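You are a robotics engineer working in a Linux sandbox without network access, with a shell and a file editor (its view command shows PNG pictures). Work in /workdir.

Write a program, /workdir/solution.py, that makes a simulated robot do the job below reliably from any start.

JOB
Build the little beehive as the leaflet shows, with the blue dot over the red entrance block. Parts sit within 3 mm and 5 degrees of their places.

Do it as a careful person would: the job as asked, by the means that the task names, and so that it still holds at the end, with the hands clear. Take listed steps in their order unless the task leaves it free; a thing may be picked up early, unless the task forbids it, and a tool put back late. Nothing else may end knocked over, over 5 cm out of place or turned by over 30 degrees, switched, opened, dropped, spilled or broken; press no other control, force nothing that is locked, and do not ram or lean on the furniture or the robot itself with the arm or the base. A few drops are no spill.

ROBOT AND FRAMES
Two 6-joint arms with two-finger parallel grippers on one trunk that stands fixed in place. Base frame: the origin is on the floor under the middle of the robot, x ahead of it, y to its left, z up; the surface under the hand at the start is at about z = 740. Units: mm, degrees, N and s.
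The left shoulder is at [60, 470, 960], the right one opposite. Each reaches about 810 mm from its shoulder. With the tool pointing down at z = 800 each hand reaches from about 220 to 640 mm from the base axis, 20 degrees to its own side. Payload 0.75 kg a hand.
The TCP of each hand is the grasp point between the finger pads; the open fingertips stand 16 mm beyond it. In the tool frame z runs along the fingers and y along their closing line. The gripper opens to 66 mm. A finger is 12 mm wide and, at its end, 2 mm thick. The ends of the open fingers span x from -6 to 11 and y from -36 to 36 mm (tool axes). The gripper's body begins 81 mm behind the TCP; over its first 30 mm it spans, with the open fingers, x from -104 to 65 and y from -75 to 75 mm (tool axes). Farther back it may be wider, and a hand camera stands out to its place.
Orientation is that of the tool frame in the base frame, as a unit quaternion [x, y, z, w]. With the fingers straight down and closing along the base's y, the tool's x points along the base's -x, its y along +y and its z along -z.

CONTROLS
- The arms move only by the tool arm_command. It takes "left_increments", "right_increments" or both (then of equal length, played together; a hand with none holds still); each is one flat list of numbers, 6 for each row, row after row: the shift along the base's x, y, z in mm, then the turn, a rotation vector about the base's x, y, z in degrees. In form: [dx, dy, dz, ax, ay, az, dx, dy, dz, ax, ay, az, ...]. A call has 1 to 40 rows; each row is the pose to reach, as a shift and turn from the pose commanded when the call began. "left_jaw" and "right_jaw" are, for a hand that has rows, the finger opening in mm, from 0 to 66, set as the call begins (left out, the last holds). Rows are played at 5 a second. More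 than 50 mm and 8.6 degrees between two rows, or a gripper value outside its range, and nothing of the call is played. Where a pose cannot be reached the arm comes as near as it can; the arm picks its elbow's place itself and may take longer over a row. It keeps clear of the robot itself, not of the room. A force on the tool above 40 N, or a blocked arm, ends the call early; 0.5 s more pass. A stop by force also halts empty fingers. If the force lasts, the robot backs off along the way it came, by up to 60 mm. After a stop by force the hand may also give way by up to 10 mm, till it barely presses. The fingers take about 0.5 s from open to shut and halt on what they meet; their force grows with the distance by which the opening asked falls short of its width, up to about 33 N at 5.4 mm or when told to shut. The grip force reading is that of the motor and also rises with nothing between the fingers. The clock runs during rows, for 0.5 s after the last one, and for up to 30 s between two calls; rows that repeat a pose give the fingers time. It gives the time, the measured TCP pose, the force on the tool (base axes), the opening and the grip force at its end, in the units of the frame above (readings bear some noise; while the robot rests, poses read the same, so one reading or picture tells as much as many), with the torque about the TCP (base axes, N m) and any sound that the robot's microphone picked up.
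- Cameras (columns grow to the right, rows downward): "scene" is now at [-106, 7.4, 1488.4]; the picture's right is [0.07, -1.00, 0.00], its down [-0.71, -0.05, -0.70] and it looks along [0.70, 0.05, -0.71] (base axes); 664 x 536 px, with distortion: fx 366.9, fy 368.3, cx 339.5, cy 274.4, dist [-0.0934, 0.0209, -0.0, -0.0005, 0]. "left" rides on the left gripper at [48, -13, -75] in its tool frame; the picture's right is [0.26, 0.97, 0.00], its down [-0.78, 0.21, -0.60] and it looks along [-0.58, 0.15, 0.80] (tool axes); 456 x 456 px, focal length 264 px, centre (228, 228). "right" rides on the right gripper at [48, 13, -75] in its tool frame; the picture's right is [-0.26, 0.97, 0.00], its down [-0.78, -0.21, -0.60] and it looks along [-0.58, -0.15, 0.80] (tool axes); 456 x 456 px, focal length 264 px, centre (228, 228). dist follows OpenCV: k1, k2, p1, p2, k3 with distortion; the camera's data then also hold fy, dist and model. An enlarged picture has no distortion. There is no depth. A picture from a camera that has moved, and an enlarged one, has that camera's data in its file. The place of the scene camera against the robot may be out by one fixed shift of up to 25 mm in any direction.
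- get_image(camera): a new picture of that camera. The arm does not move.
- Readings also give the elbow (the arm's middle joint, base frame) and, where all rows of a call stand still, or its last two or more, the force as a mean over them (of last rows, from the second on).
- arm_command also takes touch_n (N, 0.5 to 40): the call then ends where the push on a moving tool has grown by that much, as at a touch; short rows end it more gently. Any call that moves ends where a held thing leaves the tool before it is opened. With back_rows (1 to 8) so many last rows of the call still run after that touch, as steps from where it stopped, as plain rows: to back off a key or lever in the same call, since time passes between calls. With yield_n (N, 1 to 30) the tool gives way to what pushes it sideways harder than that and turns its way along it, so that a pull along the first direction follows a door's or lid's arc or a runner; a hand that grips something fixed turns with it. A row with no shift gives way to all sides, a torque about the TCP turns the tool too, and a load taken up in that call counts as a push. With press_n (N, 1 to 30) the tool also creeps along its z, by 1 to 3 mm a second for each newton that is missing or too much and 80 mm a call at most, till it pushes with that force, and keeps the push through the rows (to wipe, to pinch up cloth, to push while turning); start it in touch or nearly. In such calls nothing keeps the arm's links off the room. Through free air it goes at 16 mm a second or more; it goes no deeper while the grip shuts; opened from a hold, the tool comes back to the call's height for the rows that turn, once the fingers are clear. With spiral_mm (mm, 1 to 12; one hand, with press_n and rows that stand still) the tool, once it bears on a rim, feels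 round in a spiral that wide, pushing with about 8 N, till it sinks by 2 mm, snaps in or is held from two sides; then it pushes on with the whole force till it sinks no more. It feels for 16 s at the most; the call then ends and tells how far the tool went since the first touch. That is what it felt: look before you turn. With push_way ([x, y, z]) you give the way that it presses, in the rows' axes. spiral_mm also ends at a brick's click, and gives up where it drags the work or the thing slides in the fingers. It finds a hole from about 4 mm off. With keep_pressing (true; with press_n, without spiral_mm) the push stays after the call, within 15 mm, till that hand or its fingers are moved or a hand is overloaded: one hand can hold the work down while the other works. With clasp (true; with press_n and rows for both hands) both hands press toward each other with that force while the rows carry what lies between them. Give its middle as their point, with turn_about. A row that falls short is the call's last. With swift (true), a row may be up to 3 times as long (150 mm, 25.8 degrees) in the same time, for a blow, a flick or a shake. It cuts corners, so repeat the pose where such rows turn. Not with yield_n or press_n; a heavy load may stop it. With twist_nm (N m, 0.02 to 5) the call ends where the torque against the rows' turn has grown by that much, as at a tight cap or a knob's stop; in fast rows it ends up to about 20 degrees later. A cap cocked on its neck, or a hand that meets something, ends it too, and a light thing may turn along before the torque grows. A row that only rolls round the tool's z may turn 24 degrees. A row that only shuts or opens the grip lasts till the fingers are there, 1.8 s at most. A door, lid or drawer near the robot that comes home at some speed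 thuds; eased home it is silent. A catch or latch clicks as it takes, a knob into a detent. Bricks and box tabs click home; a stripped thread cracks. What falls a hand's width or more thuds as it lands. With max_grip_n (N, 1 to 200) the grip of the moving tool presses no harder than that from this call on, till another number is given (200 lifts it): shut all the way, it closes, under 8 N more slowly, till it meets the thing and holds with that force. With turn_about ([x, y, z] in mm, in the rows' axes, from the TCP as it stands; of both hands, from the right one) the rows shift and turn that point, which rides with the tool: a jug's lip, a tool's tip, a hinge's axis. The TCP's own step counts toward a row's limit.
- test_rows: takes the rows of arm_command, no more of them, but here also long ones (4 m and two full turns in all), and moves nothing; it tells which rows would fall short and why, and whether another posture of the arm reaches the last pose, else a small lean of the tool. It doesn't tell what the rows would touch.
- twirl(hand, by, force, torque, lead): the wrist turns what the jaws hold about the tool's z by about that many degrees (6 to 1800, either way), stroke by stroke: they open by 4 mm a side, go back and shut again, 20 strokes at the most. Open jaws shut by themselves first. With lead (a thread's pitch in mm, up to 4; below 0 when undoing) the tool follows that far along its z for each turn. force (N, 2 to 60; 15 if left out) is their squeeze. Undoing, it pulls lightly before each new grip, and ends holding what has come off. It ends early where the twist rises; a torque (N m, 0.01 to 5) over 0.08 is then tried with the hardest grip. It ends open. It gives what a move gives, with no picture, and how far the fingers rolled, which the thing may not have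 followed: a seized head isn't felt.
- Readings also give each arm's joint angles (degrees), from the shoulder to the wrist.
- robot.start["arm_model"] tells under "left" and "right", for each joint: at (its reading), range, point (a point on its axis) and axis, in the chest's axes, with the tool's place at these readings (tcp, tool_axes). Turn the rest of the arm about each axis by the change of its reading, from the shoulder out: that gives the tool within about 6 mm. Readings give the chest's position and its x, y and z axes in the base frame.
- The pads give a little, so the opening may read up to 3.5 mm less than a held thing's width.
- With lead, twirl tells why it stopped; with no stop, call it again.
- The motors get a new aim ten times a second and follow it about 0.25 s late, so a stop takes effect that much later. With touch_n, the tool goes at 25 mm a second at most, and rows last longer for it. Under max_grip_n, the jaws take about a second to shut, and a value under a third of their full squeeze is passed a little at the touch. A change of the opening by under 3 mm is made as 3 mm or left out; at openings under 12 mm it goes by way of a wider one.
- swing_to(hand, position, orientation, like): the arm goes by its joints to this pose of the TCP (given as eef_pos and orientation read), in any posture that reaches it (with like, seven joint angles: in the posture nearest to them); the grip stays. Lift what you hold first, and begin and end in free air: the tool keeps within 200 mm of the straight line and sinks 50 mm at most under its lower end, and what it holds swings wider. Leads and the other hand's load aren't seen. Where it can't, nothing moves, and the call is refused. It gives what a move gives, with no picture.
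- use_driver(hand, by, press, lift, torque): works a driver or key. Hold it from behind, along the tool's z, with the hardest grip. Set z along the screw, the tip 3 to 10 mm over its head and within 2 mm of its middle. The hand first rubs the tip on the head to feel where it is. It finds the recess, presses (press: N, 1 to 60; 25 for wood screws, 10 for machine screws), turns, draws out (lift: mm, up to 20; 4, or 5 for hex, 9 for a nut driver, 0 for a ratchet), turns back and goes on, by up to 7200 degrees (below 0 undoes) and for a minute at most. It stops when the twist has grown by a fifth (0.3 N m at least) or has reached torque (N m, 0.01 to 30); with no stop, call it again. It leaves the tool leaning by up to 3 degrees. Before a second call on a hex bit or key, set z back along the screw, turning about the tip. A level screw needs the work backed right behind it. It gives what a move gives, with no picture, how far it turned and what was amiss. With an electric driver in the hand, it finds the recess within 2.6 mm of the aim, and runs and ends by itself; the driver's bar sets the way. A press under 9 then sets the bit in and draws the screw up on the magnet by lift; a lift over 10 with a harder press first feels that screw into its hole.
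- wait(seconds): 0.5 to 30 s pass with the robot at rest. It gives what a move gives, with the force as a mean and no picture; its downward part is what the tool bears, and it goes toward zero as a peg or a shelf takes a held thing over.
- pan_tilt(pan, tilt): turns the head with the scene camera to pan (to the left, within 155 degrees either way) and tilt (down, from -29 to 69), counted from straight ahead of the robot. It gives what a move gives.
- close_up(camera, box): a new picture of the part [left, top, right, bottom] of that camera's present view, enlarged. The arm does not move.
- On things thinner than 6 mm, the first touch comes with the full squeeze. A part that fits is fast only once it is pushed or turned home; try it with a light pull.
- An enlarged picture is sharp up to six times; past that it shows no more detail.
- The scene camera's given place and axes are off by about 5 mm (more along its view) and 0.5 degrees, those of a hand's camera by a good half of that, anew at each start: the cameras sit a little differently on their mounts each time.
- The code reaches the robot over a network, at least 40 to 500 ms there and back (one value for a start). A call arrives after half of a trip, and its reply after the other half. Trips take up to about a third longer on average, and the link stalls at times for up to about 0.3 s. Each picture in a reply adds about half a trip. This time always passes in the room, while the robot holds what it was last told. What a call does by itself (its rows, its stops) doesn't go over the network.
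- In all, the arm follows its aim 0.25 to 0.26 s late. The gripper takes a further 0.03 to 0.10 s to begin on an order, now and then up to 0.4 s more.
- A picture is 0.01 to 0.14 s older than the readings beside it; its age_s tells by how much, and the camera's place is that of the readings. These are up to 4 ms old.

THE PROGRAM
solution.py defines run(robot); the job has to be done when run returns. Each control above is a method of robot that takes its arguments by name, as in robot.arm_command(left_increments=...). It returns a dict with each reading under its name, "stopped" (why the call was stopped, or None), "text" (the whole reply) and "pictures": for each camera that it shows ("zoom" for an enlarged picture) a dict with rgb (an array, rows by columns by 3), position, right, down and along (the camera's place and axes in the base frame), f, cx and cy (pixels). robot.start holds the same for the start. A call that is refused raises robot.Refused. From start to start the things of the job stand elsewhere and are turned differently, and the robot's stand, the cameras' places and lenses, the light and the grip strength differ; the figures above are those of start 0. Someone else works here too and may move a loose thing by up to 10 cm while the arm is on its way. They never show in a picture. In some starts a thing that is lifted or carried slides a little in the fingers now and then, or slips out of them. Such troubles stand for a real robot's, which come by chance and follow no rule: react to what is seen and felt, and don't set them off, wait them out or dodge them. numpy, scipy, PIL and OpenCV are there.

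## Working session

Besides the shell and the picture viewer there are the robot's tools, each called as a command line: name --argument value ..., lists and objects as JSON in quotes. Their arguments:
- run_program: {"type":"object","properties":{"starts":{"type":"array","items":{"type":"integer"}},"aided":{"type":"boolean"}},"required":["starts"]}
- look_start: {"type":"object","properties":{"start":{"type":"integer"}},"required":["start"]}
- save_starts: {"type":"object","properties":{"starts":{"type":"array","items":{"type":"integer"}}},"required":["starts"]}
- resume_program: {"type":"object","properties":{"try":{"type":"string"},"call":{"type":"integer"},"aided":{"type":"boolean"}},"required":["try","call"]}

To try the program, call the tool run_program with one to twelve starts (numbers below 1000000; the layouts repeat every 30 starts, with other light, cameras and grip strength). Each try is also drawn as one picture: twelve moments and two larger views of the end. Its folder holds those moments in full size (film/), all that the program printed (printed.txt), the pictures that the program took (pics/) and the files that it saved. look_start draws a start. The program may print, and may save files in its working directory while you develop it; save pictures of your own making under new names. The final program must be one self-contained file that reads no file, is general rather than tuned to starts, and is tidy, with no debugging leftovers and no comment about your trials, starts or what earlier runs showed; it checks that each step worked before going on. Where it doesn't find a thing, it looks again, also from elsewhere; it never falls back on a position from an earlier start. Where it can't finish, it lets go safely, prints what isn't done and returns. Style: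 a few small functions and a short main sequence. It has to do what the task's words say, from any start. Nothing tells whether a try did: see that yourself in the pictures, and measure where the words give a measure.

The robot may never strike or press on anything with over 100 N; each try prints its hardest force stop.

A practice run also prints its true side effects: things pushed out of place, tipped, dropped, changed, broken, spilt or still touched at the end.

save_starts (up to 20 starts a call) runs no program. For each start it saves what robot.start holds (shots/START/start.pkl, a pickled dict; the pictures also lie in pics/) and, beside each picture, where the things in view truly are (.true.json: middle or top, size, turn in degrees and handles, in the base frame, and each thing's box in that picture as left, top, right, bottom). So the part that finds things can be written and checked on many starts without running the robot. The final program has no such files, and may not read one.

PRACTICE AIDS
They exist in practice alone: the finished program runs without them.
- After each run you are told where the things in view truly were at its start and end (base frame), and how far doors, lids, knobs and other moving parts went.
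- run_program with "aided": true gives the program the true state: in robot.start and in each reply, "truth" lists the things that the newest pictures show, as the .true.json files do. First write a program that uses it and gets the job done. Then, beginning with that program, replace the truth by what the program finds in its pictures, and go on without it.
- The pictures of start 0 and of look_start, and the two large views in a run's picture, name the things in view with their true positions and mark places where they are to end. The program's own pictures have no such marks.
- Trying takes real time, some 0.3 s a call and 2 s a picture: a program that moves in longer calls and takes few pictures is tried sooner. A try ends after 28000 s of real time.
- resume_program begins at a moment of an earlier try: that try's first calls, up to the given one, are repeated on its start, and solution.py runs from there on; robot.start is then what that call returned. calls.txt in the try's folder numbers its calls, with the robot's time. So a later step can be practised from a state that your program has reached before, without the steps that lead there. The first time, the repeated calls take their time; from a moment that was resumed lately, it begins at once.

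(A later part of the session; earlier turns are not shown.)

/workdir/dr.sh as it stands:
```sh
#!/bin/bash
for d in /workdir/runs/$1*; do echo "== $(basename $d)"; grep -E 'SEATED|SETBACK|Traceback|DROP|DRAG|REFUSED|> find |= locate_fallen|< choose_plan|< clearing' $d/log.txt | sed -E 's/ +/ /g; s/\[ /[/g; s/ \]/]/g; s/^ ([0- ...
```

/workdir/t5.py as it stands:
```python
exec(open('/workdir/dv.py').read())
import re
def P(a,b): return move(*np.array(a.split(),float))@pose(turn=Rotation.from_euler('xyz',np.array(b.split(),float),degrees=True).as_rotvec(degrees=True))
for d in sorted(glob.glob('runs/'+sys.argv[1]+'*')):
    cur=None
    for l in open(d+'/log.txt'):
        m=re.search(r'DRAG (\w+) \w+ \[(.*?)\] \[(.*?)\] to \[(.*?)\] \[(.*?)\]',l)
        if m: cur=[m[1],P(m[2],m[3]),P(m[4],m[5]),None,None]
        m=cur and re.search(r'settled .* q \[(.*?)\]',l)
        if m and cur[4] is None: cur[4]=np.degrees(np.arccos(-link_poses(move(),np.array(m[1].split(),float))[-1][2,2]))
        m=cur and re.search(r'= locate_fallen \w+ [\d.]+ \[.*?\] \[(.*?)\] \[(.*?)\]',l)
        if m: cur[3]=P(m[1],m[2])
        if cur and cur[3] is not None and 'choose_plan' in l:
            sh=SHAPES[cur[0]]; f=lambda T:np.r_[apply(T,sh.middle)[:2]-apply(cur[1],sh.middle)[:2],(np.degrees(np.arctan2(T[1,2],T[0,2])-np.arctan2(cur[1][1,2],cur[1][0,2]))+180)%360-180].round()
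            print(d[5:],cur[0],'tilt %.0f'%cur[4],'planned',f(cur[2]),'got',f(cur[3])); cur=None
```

```bash
cd /workdir; ls; wc -l src/*; cat build.sh; cat dev_extra.py
```

```text
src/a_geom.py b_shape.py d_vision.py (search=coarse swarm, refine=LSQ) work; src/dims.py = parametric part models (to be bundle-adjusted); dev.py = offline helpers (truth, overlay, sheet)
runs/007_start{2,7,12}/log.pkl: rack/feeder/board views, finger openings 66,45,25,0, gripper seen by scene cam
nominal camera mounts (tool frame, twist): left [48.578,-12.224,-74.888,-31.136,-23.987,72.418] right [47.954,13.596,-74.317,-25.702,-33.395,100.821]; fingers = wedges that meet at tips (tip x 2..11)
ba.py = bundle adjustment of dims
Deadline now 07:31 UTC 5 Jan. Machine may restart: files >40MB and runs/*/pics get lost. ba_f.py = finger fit
ba.py
ba_cams.pkl
ba_models.py
big.py
build.sh
col.py
dev.py
dev_drag.py
dev_drops.py
dev_extra.py
dev_redo.py
dev_tail.py
dr.sh
drops
dv.py
e1.py
ed.py
endp.py
ev.sh
fr.py
fr2.py
fr3.py
fr4.py
kcov.py
kdrop.py
kin1.pkl
kshove.py
ksim.py
ktake.py
kwhy.py
lay.py
lg.sh
mont.py
o1.txt
o2.txt
o3.txt
old
ov.py
pics
prof.out
pv.py
rp.py
runs
rwhy.py
seat.py
shots
solution.py
src
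start0
t1.py
t2.py
t3.py
t4.py
t5.py
t6.py
t7.py
tables.pkl
tb.py
tcal.py
tconv.py
tfind.py
tfing.py
tl.py
tlf.py
tplan.py
tru.py
ttab.py
undef.py
v1.py
why.py
  107 src/a_geom.py
  198 src/b_shape.py
   82 src/c_world.py
  215 src/d_vision.py
  199 src/e_arm.py
  196 src/f_find.py
  373 src/g_plan.py
  434 src/h_skill.py
   96 src/i_main.py
 1900 total
#!/bin/bash
# build.sh [python list of step indices | None | final]
cd /workdir
cat src/?_*.py > solution.py
if [ "$1" != final ]; then
echo "_ONLY = ${1:-None}" >> solution.py
echo "_TRACED = 'survey calibrate find find_fallen make_sure_of spot choose_plan clearing_plan pick close_on hand_over place look_at_seat insert let_go viewpoint travel recover review'" >> solution.py
cat dev_tail.py dev_extra.py >> solution.py
fi
python -c "import ast;ast.parse(open('solution.py').read())" && wc -l solution.py
_pick, _handiest = pick, handiest
def pick(rig, part, visit):
    _pick(rig, part, visit)
    if part.name in ('feeder',) and not part.fell:
        arm = visit.reach.arm; r = _S.setdefault('rnd', np.random.default_rng(int(abs(rig.things['leaflet'].pose[1, 3]) * 1e4)))
        for k in range(3000):
            x, y = r.permutation(AREA[rig.ground > 0])[0]
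            T = move(x, y, TABLE_Z + 28) @ rz(r.uniform(0, 360)) @ ry(r.choice([-30, 30])); G = T @ inv(part.local)
            end = apply(T, (0, 0, 200))[None]
            if Reach(arm).strain(G) < 2 and within(rig.ground, end).all() and room(Reach(arm).solids(Reach(arm).angles(G)), rig.around(part), 25) >= 25:
                d = unit(T[:2, 2])
                if (d @ unit(arm.base.pose[:2, 3] - (x, y)) > 0.8) or room([(part.shape, move(*110 * d) @ T)], rig.around(part)) < 5: break
        advance(rig, arm, G); arm.load = None
        _log('DROP', part.name, _p(part.pose)); arm.grip(min(66, arm.opening + 22)); arm.line(arm.hand.pose @ BACK); arm.grip(0); arm.load = part
        raise Trouble('practice drop')
_build = build
def build(rig, steps):
    todo = []
    for st in steps:
        try: _build(rig, todo + [st])
        except Missing as e: _log('SETBACK MISSING', e); return
        if st.fitted: todo.append(st)
```

```bash
cd /workdir; ./dr.sh 027 40 | cut -c1-220; python t5.py 027
```

```text
== 027_start162
34 plan 0.2 l 7.2,S0,[4. -61 95]
63 SEATED box True
65 plan 1.3 r 4.0,S0,[0. 0. 104]
80  the right arm: its load is gone.
88 > find feeder
89 = lf feeder 0.85 [434 -438 739] [0. -0. -73] TRUE d=[-1.5 9. 0.6] yaw 106 tilt 0
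97 = lf feeder 0.80 [434 -437 739] [-0. 0.2 106] TRUE d=[-1.2 8.7 0.2] yaw 106 tilt 0
100 plan 1.3 r 4.0,S0,[0. 0. 104]
153 SEATED feeder True
== 027_start166
34 plan 0.2 l 7.2,S0,[4. -61 95]
70 SEATED box True
72 plan 1.0 r 4.0,S0,[0. 0. 104]
83 DROP feeder [560 -434 770] [-0.3 -30 0.2]
86  practice drop.
94 > find feeder
95 = lf feeder 0.85 [584 -431 759] [-35 89 144] TRUE d=[4. -23 -2.3] yaw -180 tilt 90
102 = lf feeder 0.82 [586 -433 758] [9.4 89 -170] TRUE d=[2. -21 -0.3] yaw -180 tilt 90
104 plan 21 r 9.0,S-18,[4.5 46 110]
114 SEATED feeder False
115 plan 4.0 r 3.0,S0,[5. 47 110]
133 SEATED feeder aside
134 plan 1.1 r 4.0,S0,[0. 0. 104]
146  the left arm finds no free way.
151 plan 0.8 r 4.0,S0,[0.1 1.2 104]
175 SEATED feeder True
== 027_start168
34 plan 0.1 l 7.2,S0,[4. -61 95]
38  the box is not where it was.
44 > find box
46 plan 0.1 l 7.2,S0,[4. -61 95]
77 SEATED box True
79 plan 1.3 r 4.0,S0,[0. 0. 104]
90 DROP feeder [644 -151 758] [-0.5 28 -126]
93  practice drop.
102 > find feeder
103 = lf feeder 0.63 [619 -158 769] [-82 89 150] TRUE d=[13 -9.1 -11] yaw 53 tilt 90
110 = lf feeder 0.79 [631 -163 757] [-158 -89 -148] TRUE d=[1.9 -4.6 0.3] yaw 53 tilt 90
112 plan 20 r 9.0,S-18,[-4.5 -46 110]
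125 SEATED feeder False
126 plan 4.3 r 3.1,S0,[-4.2 -47 109]
145 SEATED feeder aside
146 plan 1.3 r 4.0,S0,[0. 0. 104]
184 SEATED feeder True
== 027_start172
34 plan 4.5 l 7.2,S0,[4. -61 95]
69 SEATED box aside
70 plan 0.4 l 7.2,S0,[4. -61 95]
106 SEATED box True
108 plan 2.2 r 4.0,S0,[6. 0. 106]
122 DROP feeder [320 -3.8 764] [-0.5 30 -7.3]
125  practice drop.
132 > find feeder
133 = lf feeder 0.66 [282 -8.5 778] [-42 -33 -120] TRUE d=[16 -9.3 -43] yaw 0.0 tilt 77
140 = lf feeder 0.78 [302 -7.9 756] [-0.6 76 -0.2] TRUE d=[-14 -9.5 0.2] yaw 0.0 tilt 77
142 plan 12 r 3.0,S0,[4.5 -46 110]
142 DRAG feeder right [302 -7.9 756] [-0.6 76 -0.2] to [280 64 756] [-0.6 76 -42]
150 > find feeder
153 = lf feeder 0.80 [289 -0.3 760] [-118 90 -119] TRUE d=[-12 -8.9 -2.4] yaw 178 tilt 90
158 = lf feeder 0.77 [290 -0.3 758] [-174 89 -175] TRUE d=[-13 -9. -0.1] yaw 178 tilt 90
160  no hand can bring the feeder to its place.
169 plan 16 l 3.0,S0,[4.5 46 110]
169 DRAG feeder right [290 -0.3 758] [-174 89 -175] to [256 -47 758] [-174 89 -116]
180 > find feeder
182 = lf feeder 0.72 [287 -7.8 740] [0.7 21 3.1] TRUE d=[10 -7.6 -35] yaw -104 tilt 90
187 = lf feeder 0.83 [276 -8.6 758] [70 -90 112] TRUE d=[-14 -9. -0.1] yaw -104 tilt 90
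189 plan 17 r 3.0,S0,[-4.5 46 110]
189 DRAG feeder left [276 -8.6 758] [70 -90 112] to [254 119 758] [70 -90 54]
197 > find feeder
199 = lf feeder 0.65 [340 27 773] [-123 -87 85] TRUE d=[-6.6 -7.4 -13] yaw -12 tilt 90
204 = lf feeder 0.82 [255 98 758] [162 -90 -19] TRUE d=[-13 -9.3 -0.] yaw -12 tilt 90
206 plan 15 r 3.0,S0,[-4.5 46 110]
206 DRAG feeder left [255 98 758] [162 -90 -19] to [299 66 758] [162 -90 -56]
213 > find feeder
216 = lf feeder 0.70 [360 -23 770] [119 86 -107] TRUE d=[-8.1 -7.5 -10] yaw 80 tilt 90
221 = lf feeder 0.82 [288 61 758] [-102 -89 -123] TRUE d=[-13 -8.9 -0.3] yaw 80 tilt 90
223 plan 23 r 3.0,S0,[-4.5 46 110]
223 DRAG feeder left [288 61 758] [-102 -89 -123] to [253 100 758] [-102 -89 -129]
027_start172 feeder tilt 1 planned [-37.  35. -42.] got [-11.   6.  -2.]
027_start172 feeder tilt 1 planned [-61.   3.  59.] got [-14.  -4.   4.]
027_start172 feeder tilt 3 planned [-46.  78. -58.] got [-32.  70. -39.]
027_start172 feeder tilt 3 planned [ 15. -53. -37.] got [ 27. -44. -10.]
```

```bash
cd /workdir; ./dr.sh 027 200 | sed -n '/027_start172/,$p' | tail -n +40 | cut -c1-220; ls runs/027_start172 runs/027_start172/film; ls runs | tail -8
```

```text
runs/027_start172:
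calls.txt
events.pkl
film
film.png
log.txt
pics
plays.pkl
printed.txt
rec.pkl
snaps.pkl
solution.py

runs/027_start172/film:
00_0s.png
01_23s.png
02_58s.png
03_97s.png
04_141s.png
05_182s.png
06_248s.png
07_326s.png
08_455s.png
09_641s.png
10_805s.png
11_978s.png
025_start168
025_start170
025_start173
026_start166
027_start162
027_start166
027_start168
027_start172
```

```bash
cd /workdir; cat src/g_plan.py
```

```text
# ---------------------------------------------------------------- planning

Hold = namedtuple('Hold', 'point heading width tilt cost')
HOLDS = {
    'block': [*[Hold((x, 0, 13), 0, 15, 50, abs(x) / 40) for x in (0, -21, 21)], Hold((0, 0, 11.5), 90, 60, 50, 2)],
    'box': [Hold((4, y, 95), 0, 7.2, 40, 0) for y in (-61.4, 61.4)],
    'screen': [Hold((0, y, z), 90, 5, 70, abs(y) / 30) for y, z in ((0, 112), (-45, 112), (45, 112), (-49, 92), (49, 92))],
    'feeder': [Hold((0, 0, 104), 0, 4, 20, 0), *[Hold((x, 0, 106), 0, 4, 30, 0.5) for x in (-6, 6)],
               *[Hold((x, 0, 108.5), 0, 4, 35, 1.5) for x in (-6, 6)], Hold((0, 0, 102), 90, 36, 50, 0.5),
               *[Hold((0, y, z), 90, 36, 80, 1) for y in (-34, 34) for z in (70, 100)]],
    'frame': [Hold((0, 0, 97), 90, 8, 20, 0), Hold((0, 0, 98.5), 90, 8, 50, 0.2), Hold((0, 0, 100), 90, 8, 50, 1.5),
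              *[Hold((0, y, 83), 90, 20, 70, 1) for y in (-47, 47)]],
    'board': [Hold((0, 0, 19), heading, 24, 50, 0) for heading in range(0, 180, 15)],
    'roof': [Hold((0, 0, 67), 0, 18, 40, 0)],
}
ACROSS_X, ACROSS_Y, ACROSS_Z = rz(90), rz(0), rx(90)
MAKESHIFT_HOLDS = {
    'block': [([0, 21], [0], [7.7], ACROSS_Y, 15), ([21], [0], [7.7], ACROSS_Z, 15.5), ([0], [0], [7.7], ACROSS_X, 60)],
    'screen': [([0], [0, 36], [14], ACROSS_X, 5), ([0], [45], [60, 111], ACROSS_X, 5)],
    'feeder': [([0], [33], [18, 57], ACROSS_X, 36), ([0, 6], [46.5], [108], ACROSS_Y, 3), ([0, 6], [0], [110], ACROSS_Y, 4)],
    'frame': [([0], [0, 41], [7], ACROSS_X, 12), ([0], [41], [45], ACROSS_X, 12), ([0], [45], [82], ACROSS_X, 20),
              ([0], [0], [94], ACROSS_Y, 25.6), ([5.5], [27, 53], [83.1], ACROSS_Z, 8.2),
              ([5.5], [43], [22, 62], ACROSS_Y, 6), ([5.5], [25], [3.5], ACROSS_Z, 7)],
    'board': [([0, 92], [0, 50], [7.3], ACROSS_Z, 4.6)],
}
STANDS_ALONE = ('block', 'feeder', 'board', 'roof', 'box')
FITS_LOOSELY = ('feeder', 'frame')
RACK_SLOTS = {'frame': [move(x, 0, 12) for x in range(-100, 61, 40)], 'screen': [move(100, 0, 12)]}
PAD = move(3.5, 0, 10)
PAD_FACE = list(product(range(-1, 9), [0], np.arange(0.5, 16)))
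BACK = move(z=-50)
PLAYS = {18: 0, 12: 0.1, 8: 0.4, 6: 0.8, 4: 1.6, 2: 2.8, 1: 4}
LEAST_PLAY = 6
HAND_GAP = 20
Grasp = namedtuple('Grasp', 'local width cost slant', defaults=[0])
Visit = namedtuple('Visit', 'cost reach grasp jaw seat')
Plan = namedtuple('Plan', 'cost take passes leave')
Drag = namedtuple('Drag', 'cost arm start goal')
cost_of = attrgetter('cost')


def hand_fits(shape, T, width):
    return room(fingers_at(T, width + 6) + [(SHAPES['palm'], T)], [(shape, np.eye(4))], 2) > 0.8


def makeshift_grasps(shape, xs, ys, zs, across, width):
    """Grasps from all round at these points and their mirror images, each as deep as the hand fits."""
    points = product(*[np.union1d(values, np.negative(values)) for values in (xs, ys)], zs)
    for point, turn, tilt in product(points, (0, 180), range(0, 360, 18)):
        depths = (move(*point) @ across @ tool((0, 0, 0), turn, tilt) @ inv(PAD) @ move(z=-back) for back in (2.5, 4, 5.5))
        for T in islice((T for T in depths if hand_fits(shape, T, width)), 1):
            area = min((shape.clearance(apply(T @ move(y=y / 2), PAD_FACE)) < 0).sum() for y in (width - 1, 1 - width))
            if area > 12:
                yield Grasp(T, width, 6 + 150 / area)


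@cache
def grasps(name):
    """Tool poses on a part, in its frame. Leaning a little, with the camera on top, shows the most."""
    found = [Grasp(tool(hold.point, hold.heading + turn, tilt) @ inv(PAD), hold.width, hold.cost + ((tilt - 10) / 40) ** 2)
             for hold, turn in product(HOLDS[name], (0, 180)) for tilt in range(-hold.tilt, hold.tilt + 1, 10)]
    return ([grasp for grasp in found if hand_fits(SHAPES[name], grasp.local, grasp.width)]
            + [grasp for hold in MAKESHIFT_HOLDS.get(name, ()) for grasp in makeshift_grasps(SHAPES[name], *hold)])


def slanted(T, angle):
    return T @ PAD @ rx(angle) @ inv(PAD)


@cache
def slanting_grasps(name):
    """Grasps that come at a thin edge on the slant. The part swings into line as it is lifted."""
    found = [Grasp(slanted(grasp.local, angle), grasp.width + abs(angle) / 3, 12 + abs(angle) / 4, angle)
             for grasp, angle in product(grasps(name), (-45, -32, -18, 18, 32, 45)) if grasp.width < 6]
    return [grasp for grasp in found if hand_fits(SHAPES[name], grasp.local, grasp.width)]


def lift_for(world, part, T):
    """How far a part has to rise from pose T to be clear of all that stands close by."""
    near = [other for other in world.others(part) if other[0].materials[0] != ROBOT and other[0] is not SHAPES['leaflet']
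            and room([(part.shape, T)], [other], 15) < 15]
    top = max([apply(U, shape.corners)[:, 2].max() for shape, U in near], default=TABLE_Z)
    return top - TABLE_Z - headroom([(part.shape, T)]) + 22


def hover(arm, part, T, grip, height):
    """The tool pose that holds a part this high over pose T. A loosely fitting part leans toward an arm that is short."""
    T = move(z=height) @ T
    way = arm.base.pose[:3, 3] - apply(T @ grip, (0, 0, -200))
    lean = np.clip((norm(way) - 580) / 4.5, 0, 13 * (height / 150) ** 2 * (part.name in FITS_LOOSELY))
    return pose(T[:3, 3], lean * unit(np.cross((0, 0, 1), way))) @ move(*-T[:3, 3]) @ T @ grip


class Seat(namedtuple('Seat', 'on local gates')):
    """A part's place on another body (or on the table), and the heights over it at which the part could catch."""

    def pose(self, height=0):
        return move(z=height) @ (self.on.pose if self.on else np.eye(4)) @ self.local

    def height(self, part):
        return (inv(self.pose()) @ part.pose)[2, 3]

    def miss(self, part):
        return apply(inv(self.pose()), part.middle) - part.shape.middle

    def aim(self, arm, height, offset=(0, 0)):
        return hover(arm, arm.load, self.pose() @ move(*offset), inv(arm.load.local), height)


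def stations(arm, part, T, grip, lift):
    """Tool poses with the part at T, drawn back from it, and with the part lifted."""
    return [T @ grip, T @ grip @ BACK, *[hover(arm, part, T, grip, share * lift) for share in (0.6, 1)]]


def visit(reach, grasp, part, seat, lift, obstacles):
    """What it takes to fetch or leave a part at a seat with this grasp; None where that cannot be done."""
    poses = stations(reach.arm, part, seat.pose(), grasp.local, lift)
    cost, poses = reach.strain(*poses), [*poses, between(*poses[:2], 0.4)]
    if cost == np.inf:
        return None
    limbs = [solid for U in poses for solid in reach.limbs(reach.angles(U)) + fingers_at(U, grasp.width + LEAST_PLAY)[2:]]
    cramp = 1 - leeway(limbs, obstacles, 12) / 12
    for play in PLAYS if cramp < 0.75 else ():
        fingers = [solid for U in poses for solid in fingers_at(U, grasp.width + play)]
        if grasp.width + play <= WIDE and leeway(fingers, obstacles, 2) >= 0.5 + play / 12:
            jaw = max(grasp.width + max(play, LEAST_PLAY), 12)
            return Visit(cost + grasp.cost / 2 + 6 * cramp ** 2 + PLAYS[play], reach, grasp, jaw, seat)


def visits(rig, part, seats, choices):
    """The possible visits to these seats with these choices of (reach, grasp), the best first."""
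    obstacles, lifts = rig.around(part), [lift_for(rig.world, part, seat.pose()) for seat in seats if choices]
    found = [visit(*choice, part, seat, lift, obstacles) for seat, lift in zip(seats, lifts) for choice in choices]
    return sorted(filter(None, found), key=cost_of)


def joined(takes, endings):
    """Plans that begin with one of these visits and go on like one of these plans, the best first."""
    plans = [plan._replace(cost=take.cost + plan.cost, take=take) for take, plan in product(takes, endings)
             if take.reach is plan.take.reach and take.grasp is plan.take.grasp]
    return sorted(plans, key=cost_of)


def direct(leaves):
    """Endings in which the hand that has the part also leaves it."""
    return [Plan(leave.cost, leave, (), leave) for leave in leaves]


def hands_clear(a, b):
    """Whether two hands have room beside each other in these visits to one part."""
    fingers = [fingers_at(v.grasp.local, v.grasp.width + max(PLAYS)) for v in (a, b)]
    palms = [[(SHAPES['palm'], v.grasp.local)] for v in (a, b)]
    return (room(palms[0], palms[1] + fingers[1], HAND_GAP) >= HAND_GAP
            and room(palms[1], fingers[0], HAND_GAP) >= HAND_GAP and room(*fingers, 12) >= 12)


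def meetings(rig, part):
    """Poses of a part at which two hands might meet, and their costs: best upright, low, over the table and in plain view."""
    turns = np.array([rx(lean) @ rz(yaw) for lean, yaw in product((-20, 0, 20), range(0, 360, 20))] + list(random_turns(400)))
    tilts, areas = np.arccos(turns[:, 2, 2].clip(-1, 1)), unit(1 / (part.shape.high - part.shape.low))
    poses, costs = [], []
    for x, y, z in product((290, 340, 390, 440), (-70, 0, 70), (940, 1000)):
        near_edge = sum(not within(rig.world.table, circle(radius, 8) + np.array([x, y])).all() for radius in (65, 130))
        shown = np.abs(unit(rig.scene.body.pose[:3, 3] - (x, y, z)) @ turns[:, :3, :3]) @ areas
        poses.append(move(x, y, z) @ turns @ move(*-part.shape.middle))
        costs.append(np.maximum(2, 3.5 - 3 * shown) + tilts / 2 + abs(y) / 700 + (z - 1000) / 300 + 0.5 * near_edge)
    return np.vstack(poses), np.hstack(costs)


def passed(rig, part, givers, endings):
    """Plans in which the part is passed in the air to the other hand, which goes on like one of these endings."""
    obstacles, (poses, prices), strains = rig.around(part), meetings(rig, part), {}
    for giver in givers if part.name in MAKESHIFT_HOLDS else ():
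        for ending in islice((e for e in endings if e.take.reach is not giver.reach and hands_clear(giver, e.take)), 2):
            pair = giver, ending.take
            for v in pair:
                if id(v) not in strains:
                    strains[id(v)] = v.reach.strain(poses @ v.grasp.local, poses @ v.grasp.local @ BACK)
            costs = prices + sum(strains[id(v)] for v in pair)
            for k in costs.argsort()[:min(20, np.isfinite(costs).sum())]:
                limbs = [v.reach.limbs(v.reach.angles(poses[k] @ v.grasp.local @ U)) for U in (np.eye(4), BACK) for v in pair]
                if leeway(sum(limbs, [(part.shape, poses[k])]), obstacles, 30) >= 30 and room(*limbs[:2]) >= HAND_GAP:
                    yield Plan(ending.cost + costs[k], giver, ((poses[k], ending.take), *ending.passes), ending.leave)
                    break


def free_seats(rig, part, groups, count=1000):
    """The part's empty slots in the rack, else free spots of the table within reach of some visit of each group."""
    obstacles, points = rig.around(part), np.insert(AREA[rig.ground > 0], 2, TABLE_Z + 14, axis=1)
    for seat in [Seat(rig.things['rack'], T, [18]) for T in RACK_SLOTS.get(part.name, ())]:
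        if all(norm(seat.miss(frame)) > 25 for frame in (part, *rig.frames)):
            yield seat
    for group in groups:
        points = points[np.any([norm((points - r.base[:3, 3])[:, :2], axis=1) < 700 for r in {v.reach for v in group}], 0)]
    for shape, T in obstacles:
        points = points[shape.clearance(apply(inv(T), points)) > part.shape.high[:2].min() + 12]
    for x, y, _ in RNG.permutation(np.repeat(points, 8, axis=0))[:count * (part.name in STANDS_ALONE)]:
        T = move(x, y, TABLE_Z) @ rz(RNG.uniform(0, 360))
        if within(rig.ground, apply(T, 0.7 * part.shape.corners)).all() and room([(part.shape, T)], obstacles, 12) >= 12:
            yield Seat(None, T, [0])


def visits_like(rig, part, seat, some):
    """Visits to a seat with the three grasps among these visits that suit it best."""
    costs = np.array([v.cost + v.reach.strain(seat.pose() @ v.grasp.local) for v in some])
    return visits(rig, part, [seat], [(some[k].reach, some[k].grasp) for k in costs.argsort()[:3] if costs[k] < np.inf])


def stopovers(rig, part, takes, endings):
    """Plans that first set the part down where it can be taken as one of the endings needs it."""
    onward = [plan.take._replace(cost=plan.cost) for plan in endings]
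    for seat in free_seats(rig, part, (takes, onward)) if endings else ():
        for rest in joined(visits_like(rig, part, seat, onward), endings)[:1]:
            for plan in joined(takes, direct(visits_like(rig, part, seat, takes)))[:1]:
                yield plan._replace(cost=plan.cost + rest.cost + 3)


def takes_of(rig, part):
    """All ways to get the part into a hand, and all choices of (reach, grasp). After setbacks, chance has a say."""
    def paired(some):
        return [(reach, grasp._replace(cost=grasp.cost + RNG.uniform(0, 2 * rig.setbacks)))
                for reach, grasp in product(reaches.values(), some)]

    reaches, holder = {arm: Reach(arm) for arm in rig.arms}, rig.holder(part)
    choices, here = paired(grasps(part.name)), [Seat(None, part.pose, [])]
    if not holder:
        return visits(rig, part, here, choices + paired(slanting_grasps(part.name) if part.fell else ())), choices
    held = reaches[holder], Grasp(inv(part.local), holder.opening + 1, 0)
    return [Visit(0, *held, None, None)], choices + [held]


def ever_longer_plans(rig, part, takes, choices, endings):
    grips = [Visit(grasp.cost / 2, reach, grasp, None, None) for reach, grasp in choices if RNG.random() < 200 / len(choices)]
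    yield joined(takes, endings)
    while takes and endings:
        yield joined(takes, islice(passed(rig, part, takes, endings), 12))
        yield islice(stopovers(rig, part, takes, endings), 25)
        endings = joined(grips, passed(rig, part, grips, endings))


def choose_plan(rig, part, seats):
    """The best way to bring a part to one of these seats, or else a step nearer to that; None if there is none."""
    (takes, choices), plans = takes_of(rig, part), []
    endings = direct(visits(rig, part, seats, choices))
    for good_enough, more in zip((4, 6, 9, 11, 20, 30), ever_longer_plans(rig, part, takes, choices, endings)):
        plans += more
        if any(plan.cost - takes[0].cost <= good_enough for plan in plans):
            break
    return min(plans, key=cost_of, default=None)


def slides(rig, part):
    """Free ways along which a part could slide over the table, each as a series of motions, the short ones first."""
    obstacles, middle = rig.around(part), move(*part.middle)
    least = room(solids_of([part]), obstacles, 5) - 1
    for length in np.linspace(50, 170, 300):
        motion = move(*length * unit(RNG.standard_normal(2))) @ rz(RNG.uniform(-length, length))
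        way = np.array([middle @ between(np.eye(4), motion, k / 12) @ inv(middle) for k in range(13)])
        on_table = within(rig.ground, apply(way[-1], [part.middle])).all()
        if on_table and room([(part.shape, T) for T in way @ part.pose], obstacles, 5) > least:
            yield way


def drags(rig, part, way, top):
    """The ways in which the fingertips, pressed on this point of a part, can follow it along its way."""
    for reach, heading in product(map(Reach, rig.arms), range(0, 360, 30)):
        poses = way @ tool(top, heading, 0) @ move(-3.5, 0, -16)
        cost = reach.strain(poses[:-1], poses[1:], poses[1:] @ BACK).max()
        if cost < 3 and leeway([limb for T in poses for limb in reach.limbs(reach.angles(T))], rig.around(part), 10) >= 10:
            yield Drag(cost, reach.arm, poses[0], poses[-1])


def dragging_plan(rig, part, seats):
    """The feeder, if it lies on its side, and a plan that slides it to where a hand can get at its mouth; else None."""
    there, top = part.local, part.middle + (0, 0, part.shape.high[0])
    for way in islice(slides(rig, part), 80) if part.name == 'feeder' and abs(part.pose[2, 0]) > 0.95 else ():
        for drag in sorted(drags(rig, part, way, top), key=cost_of)[:1]:
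            part.local = there @ inv(part.pose) @ way[-1] @ part.pose
            helps, part.local = takes_of(rig, part)[0] and choose_plan(rig, part, seats), there
            if helps:
                return part, drag


def clearing_plan(rig, part, seats):
    """Another part that stands in the way of this one, and a plan that sets it aside."""
    wanted = [(part.shape, T) for T in (part.pose, seats[0].pose())]
    for other in (rig.things[name] for name in STANDS_ALONE):
        there, gap = other.local, room([(other.shape, other.pose)], wanted, 200)
        if other is not part and other.parent is None and gap < 200:
            other.local = NOWHERE
            helps, other.local = choose_plan(rig, part, seats), there
            takes, plans = takes_of(rig, other)[0] if helps else [], []
            for seat in free_seats(rig, other, [takes]) if takes else ():
                if room([(other.shape, seat.pose())], wanted, 300) > gap + 60:
                    plans += joined(takes, direct(visits_like(rig, other, seat, takes)))
            if plans:
                return other, min(plans, key=lambda plan: plan.cost + apart(there, plan.leave.seat.pose(), 200, 90))
    raise Trouble(f'no hand can bring the {part.name} to its place')


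def spaced(reach, corners):
    """Joint angles along a chain of postures, as far apart as the rows of a call may be."""
    fine = np.vstack([np.linspace(a, b, 16) for a, b in zip(corners, corners[1:])])
    poses = [reach.pose(angles) for angles in fine]
    way = np.cumsum([0] + [apart(A, B, 32, 5.5) + 1e-6 for A, B in zip(poses, poses[1:])])
    return list(np.transpose([np.interp(eased(way[-1]) * way[-1], way, column) for column in fine.T]))


def exits(reach, angles, is_free):
    """A posture, and some higher ones to which the way from it is free. A stretched arm draws in as it rises."""
    yield angles
    T = reach.pose(angles)
    inward = np.interp(angles[2], (30, 70), (0.5, 0)) * unit((reach.base - T)[:2, 3])
    for height in (10, 40, 80, 120, 170):
        higher = [reach.angles(move(*RNG.normal(height * inward, size), height) @ T) for size in np.linspace(0, 50, 20)]
        postures = np.clip(angles + (higher - angles + 180) % 360 - 180, *LIMITS.T)
        yield from islice((posture for posture in postures if is_free([angles, posture])), 2)


def detours(reach, start, goal, is_free):
    """Chains of postures from start to goal, the plainest first."""
    def length(corners):
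        return norm(np.diff([(*reach.pose(angles)[:3, 3], *angles) for angles in corners], axis=0), axis=1).sum()

    def bent(up, over, size):
        return [start, up, np.clip(RNG.normal(up + RNG.random(6) * (over - up), size), *LIMITS.T), over, goal]

    yield [start, goal]
    pairs = list(product(exits(reach, start, is_free), exits(reach, goal, is_free)))
    ways = [[start, *pair, goal] for pair in pairs] + [bent(*pair, size) for pair in pairs for size in (2, 4, 8, 12, 20, 30)]
    yield from sorted(ways, key=lambda corners: length(corners) + 50 * len(corners))


def free_way(arm, goal, obstacles):
    """A path through free air to these joint angles. Near its ends it may be as close to things as they are."""
    def clearance(angles):
        return leeway(reach.solids(angles), obstacles, margin + 3)

    def is_free(corners):
        return all(clearance(angles) >= min(margin, *[least + 0.4 * norm(angles - end) for end, least in ends])
                   for angles in RNG.permutation(spaced(reach, corners)))

    reach = Reach(arm)
    for margin in arm.berths:
        ends = [(angles, clearance(angles) - 3) for angles in (arm.angles, goal)]
        for corners in filter(is_free, detours(reach, arm.angles, goal, is_free)):
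            return spaced(reach, corners)
    raise Trouble(f'the {arm.name} arm finds no free way')


def travel(arm, goal):
    arm.play(free_way(arm, goal, arm.world.others(arm.links[0])))


def viewpoint(rig, arm, points, obstacles, keep_off=()):
    """Joint angles from which this arm's camera sees the points best, from another side than the scene camera."""
    reach, centre, options = Reach(arm), np.mean(points, axis=0), []
    scene_way = unit(centre - rig.scene.body.pose[:3, 3])
    for heading, tilt, distance, roll in product(range(0, 360, 20), (30, 45, 60, 75), (250, 330, 420, 520), (-50, 0, 50)):
        T = tool(centre, heading, tilt - 15) @ rz(roll) @ move(z=-distance) @ ry(15) @ move(-48, 0, 75)
        way = unit(centre - apply(T, (48, 0, -75)))
        options.append((reach.strain(T) + distance / 500 - norm(np.cross(way, scene_way))
                        + norm(reach.angles(T) - arm.angles) / 600, T))
    best = (np.inf, arm.rest)
    for cost, T in sorted(options, key=lambda option: option[0]):
        if cost < best[0]:
            solids, eye = reach.solids(reach.angles(T)), apply(T, (48, 0, -75))
            if leeway(solids, [*obstacles, *keep_off], 50) >= 50:
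                hidden = cast(obstacles, eye, unit(points - eye))[0] < norm(points - eye, axis=1) - 3
                best = min(best, (cost + 3 * hidden.mean(), reach.angles(T)), key=lambda option: option[0])
    return best[1]
```

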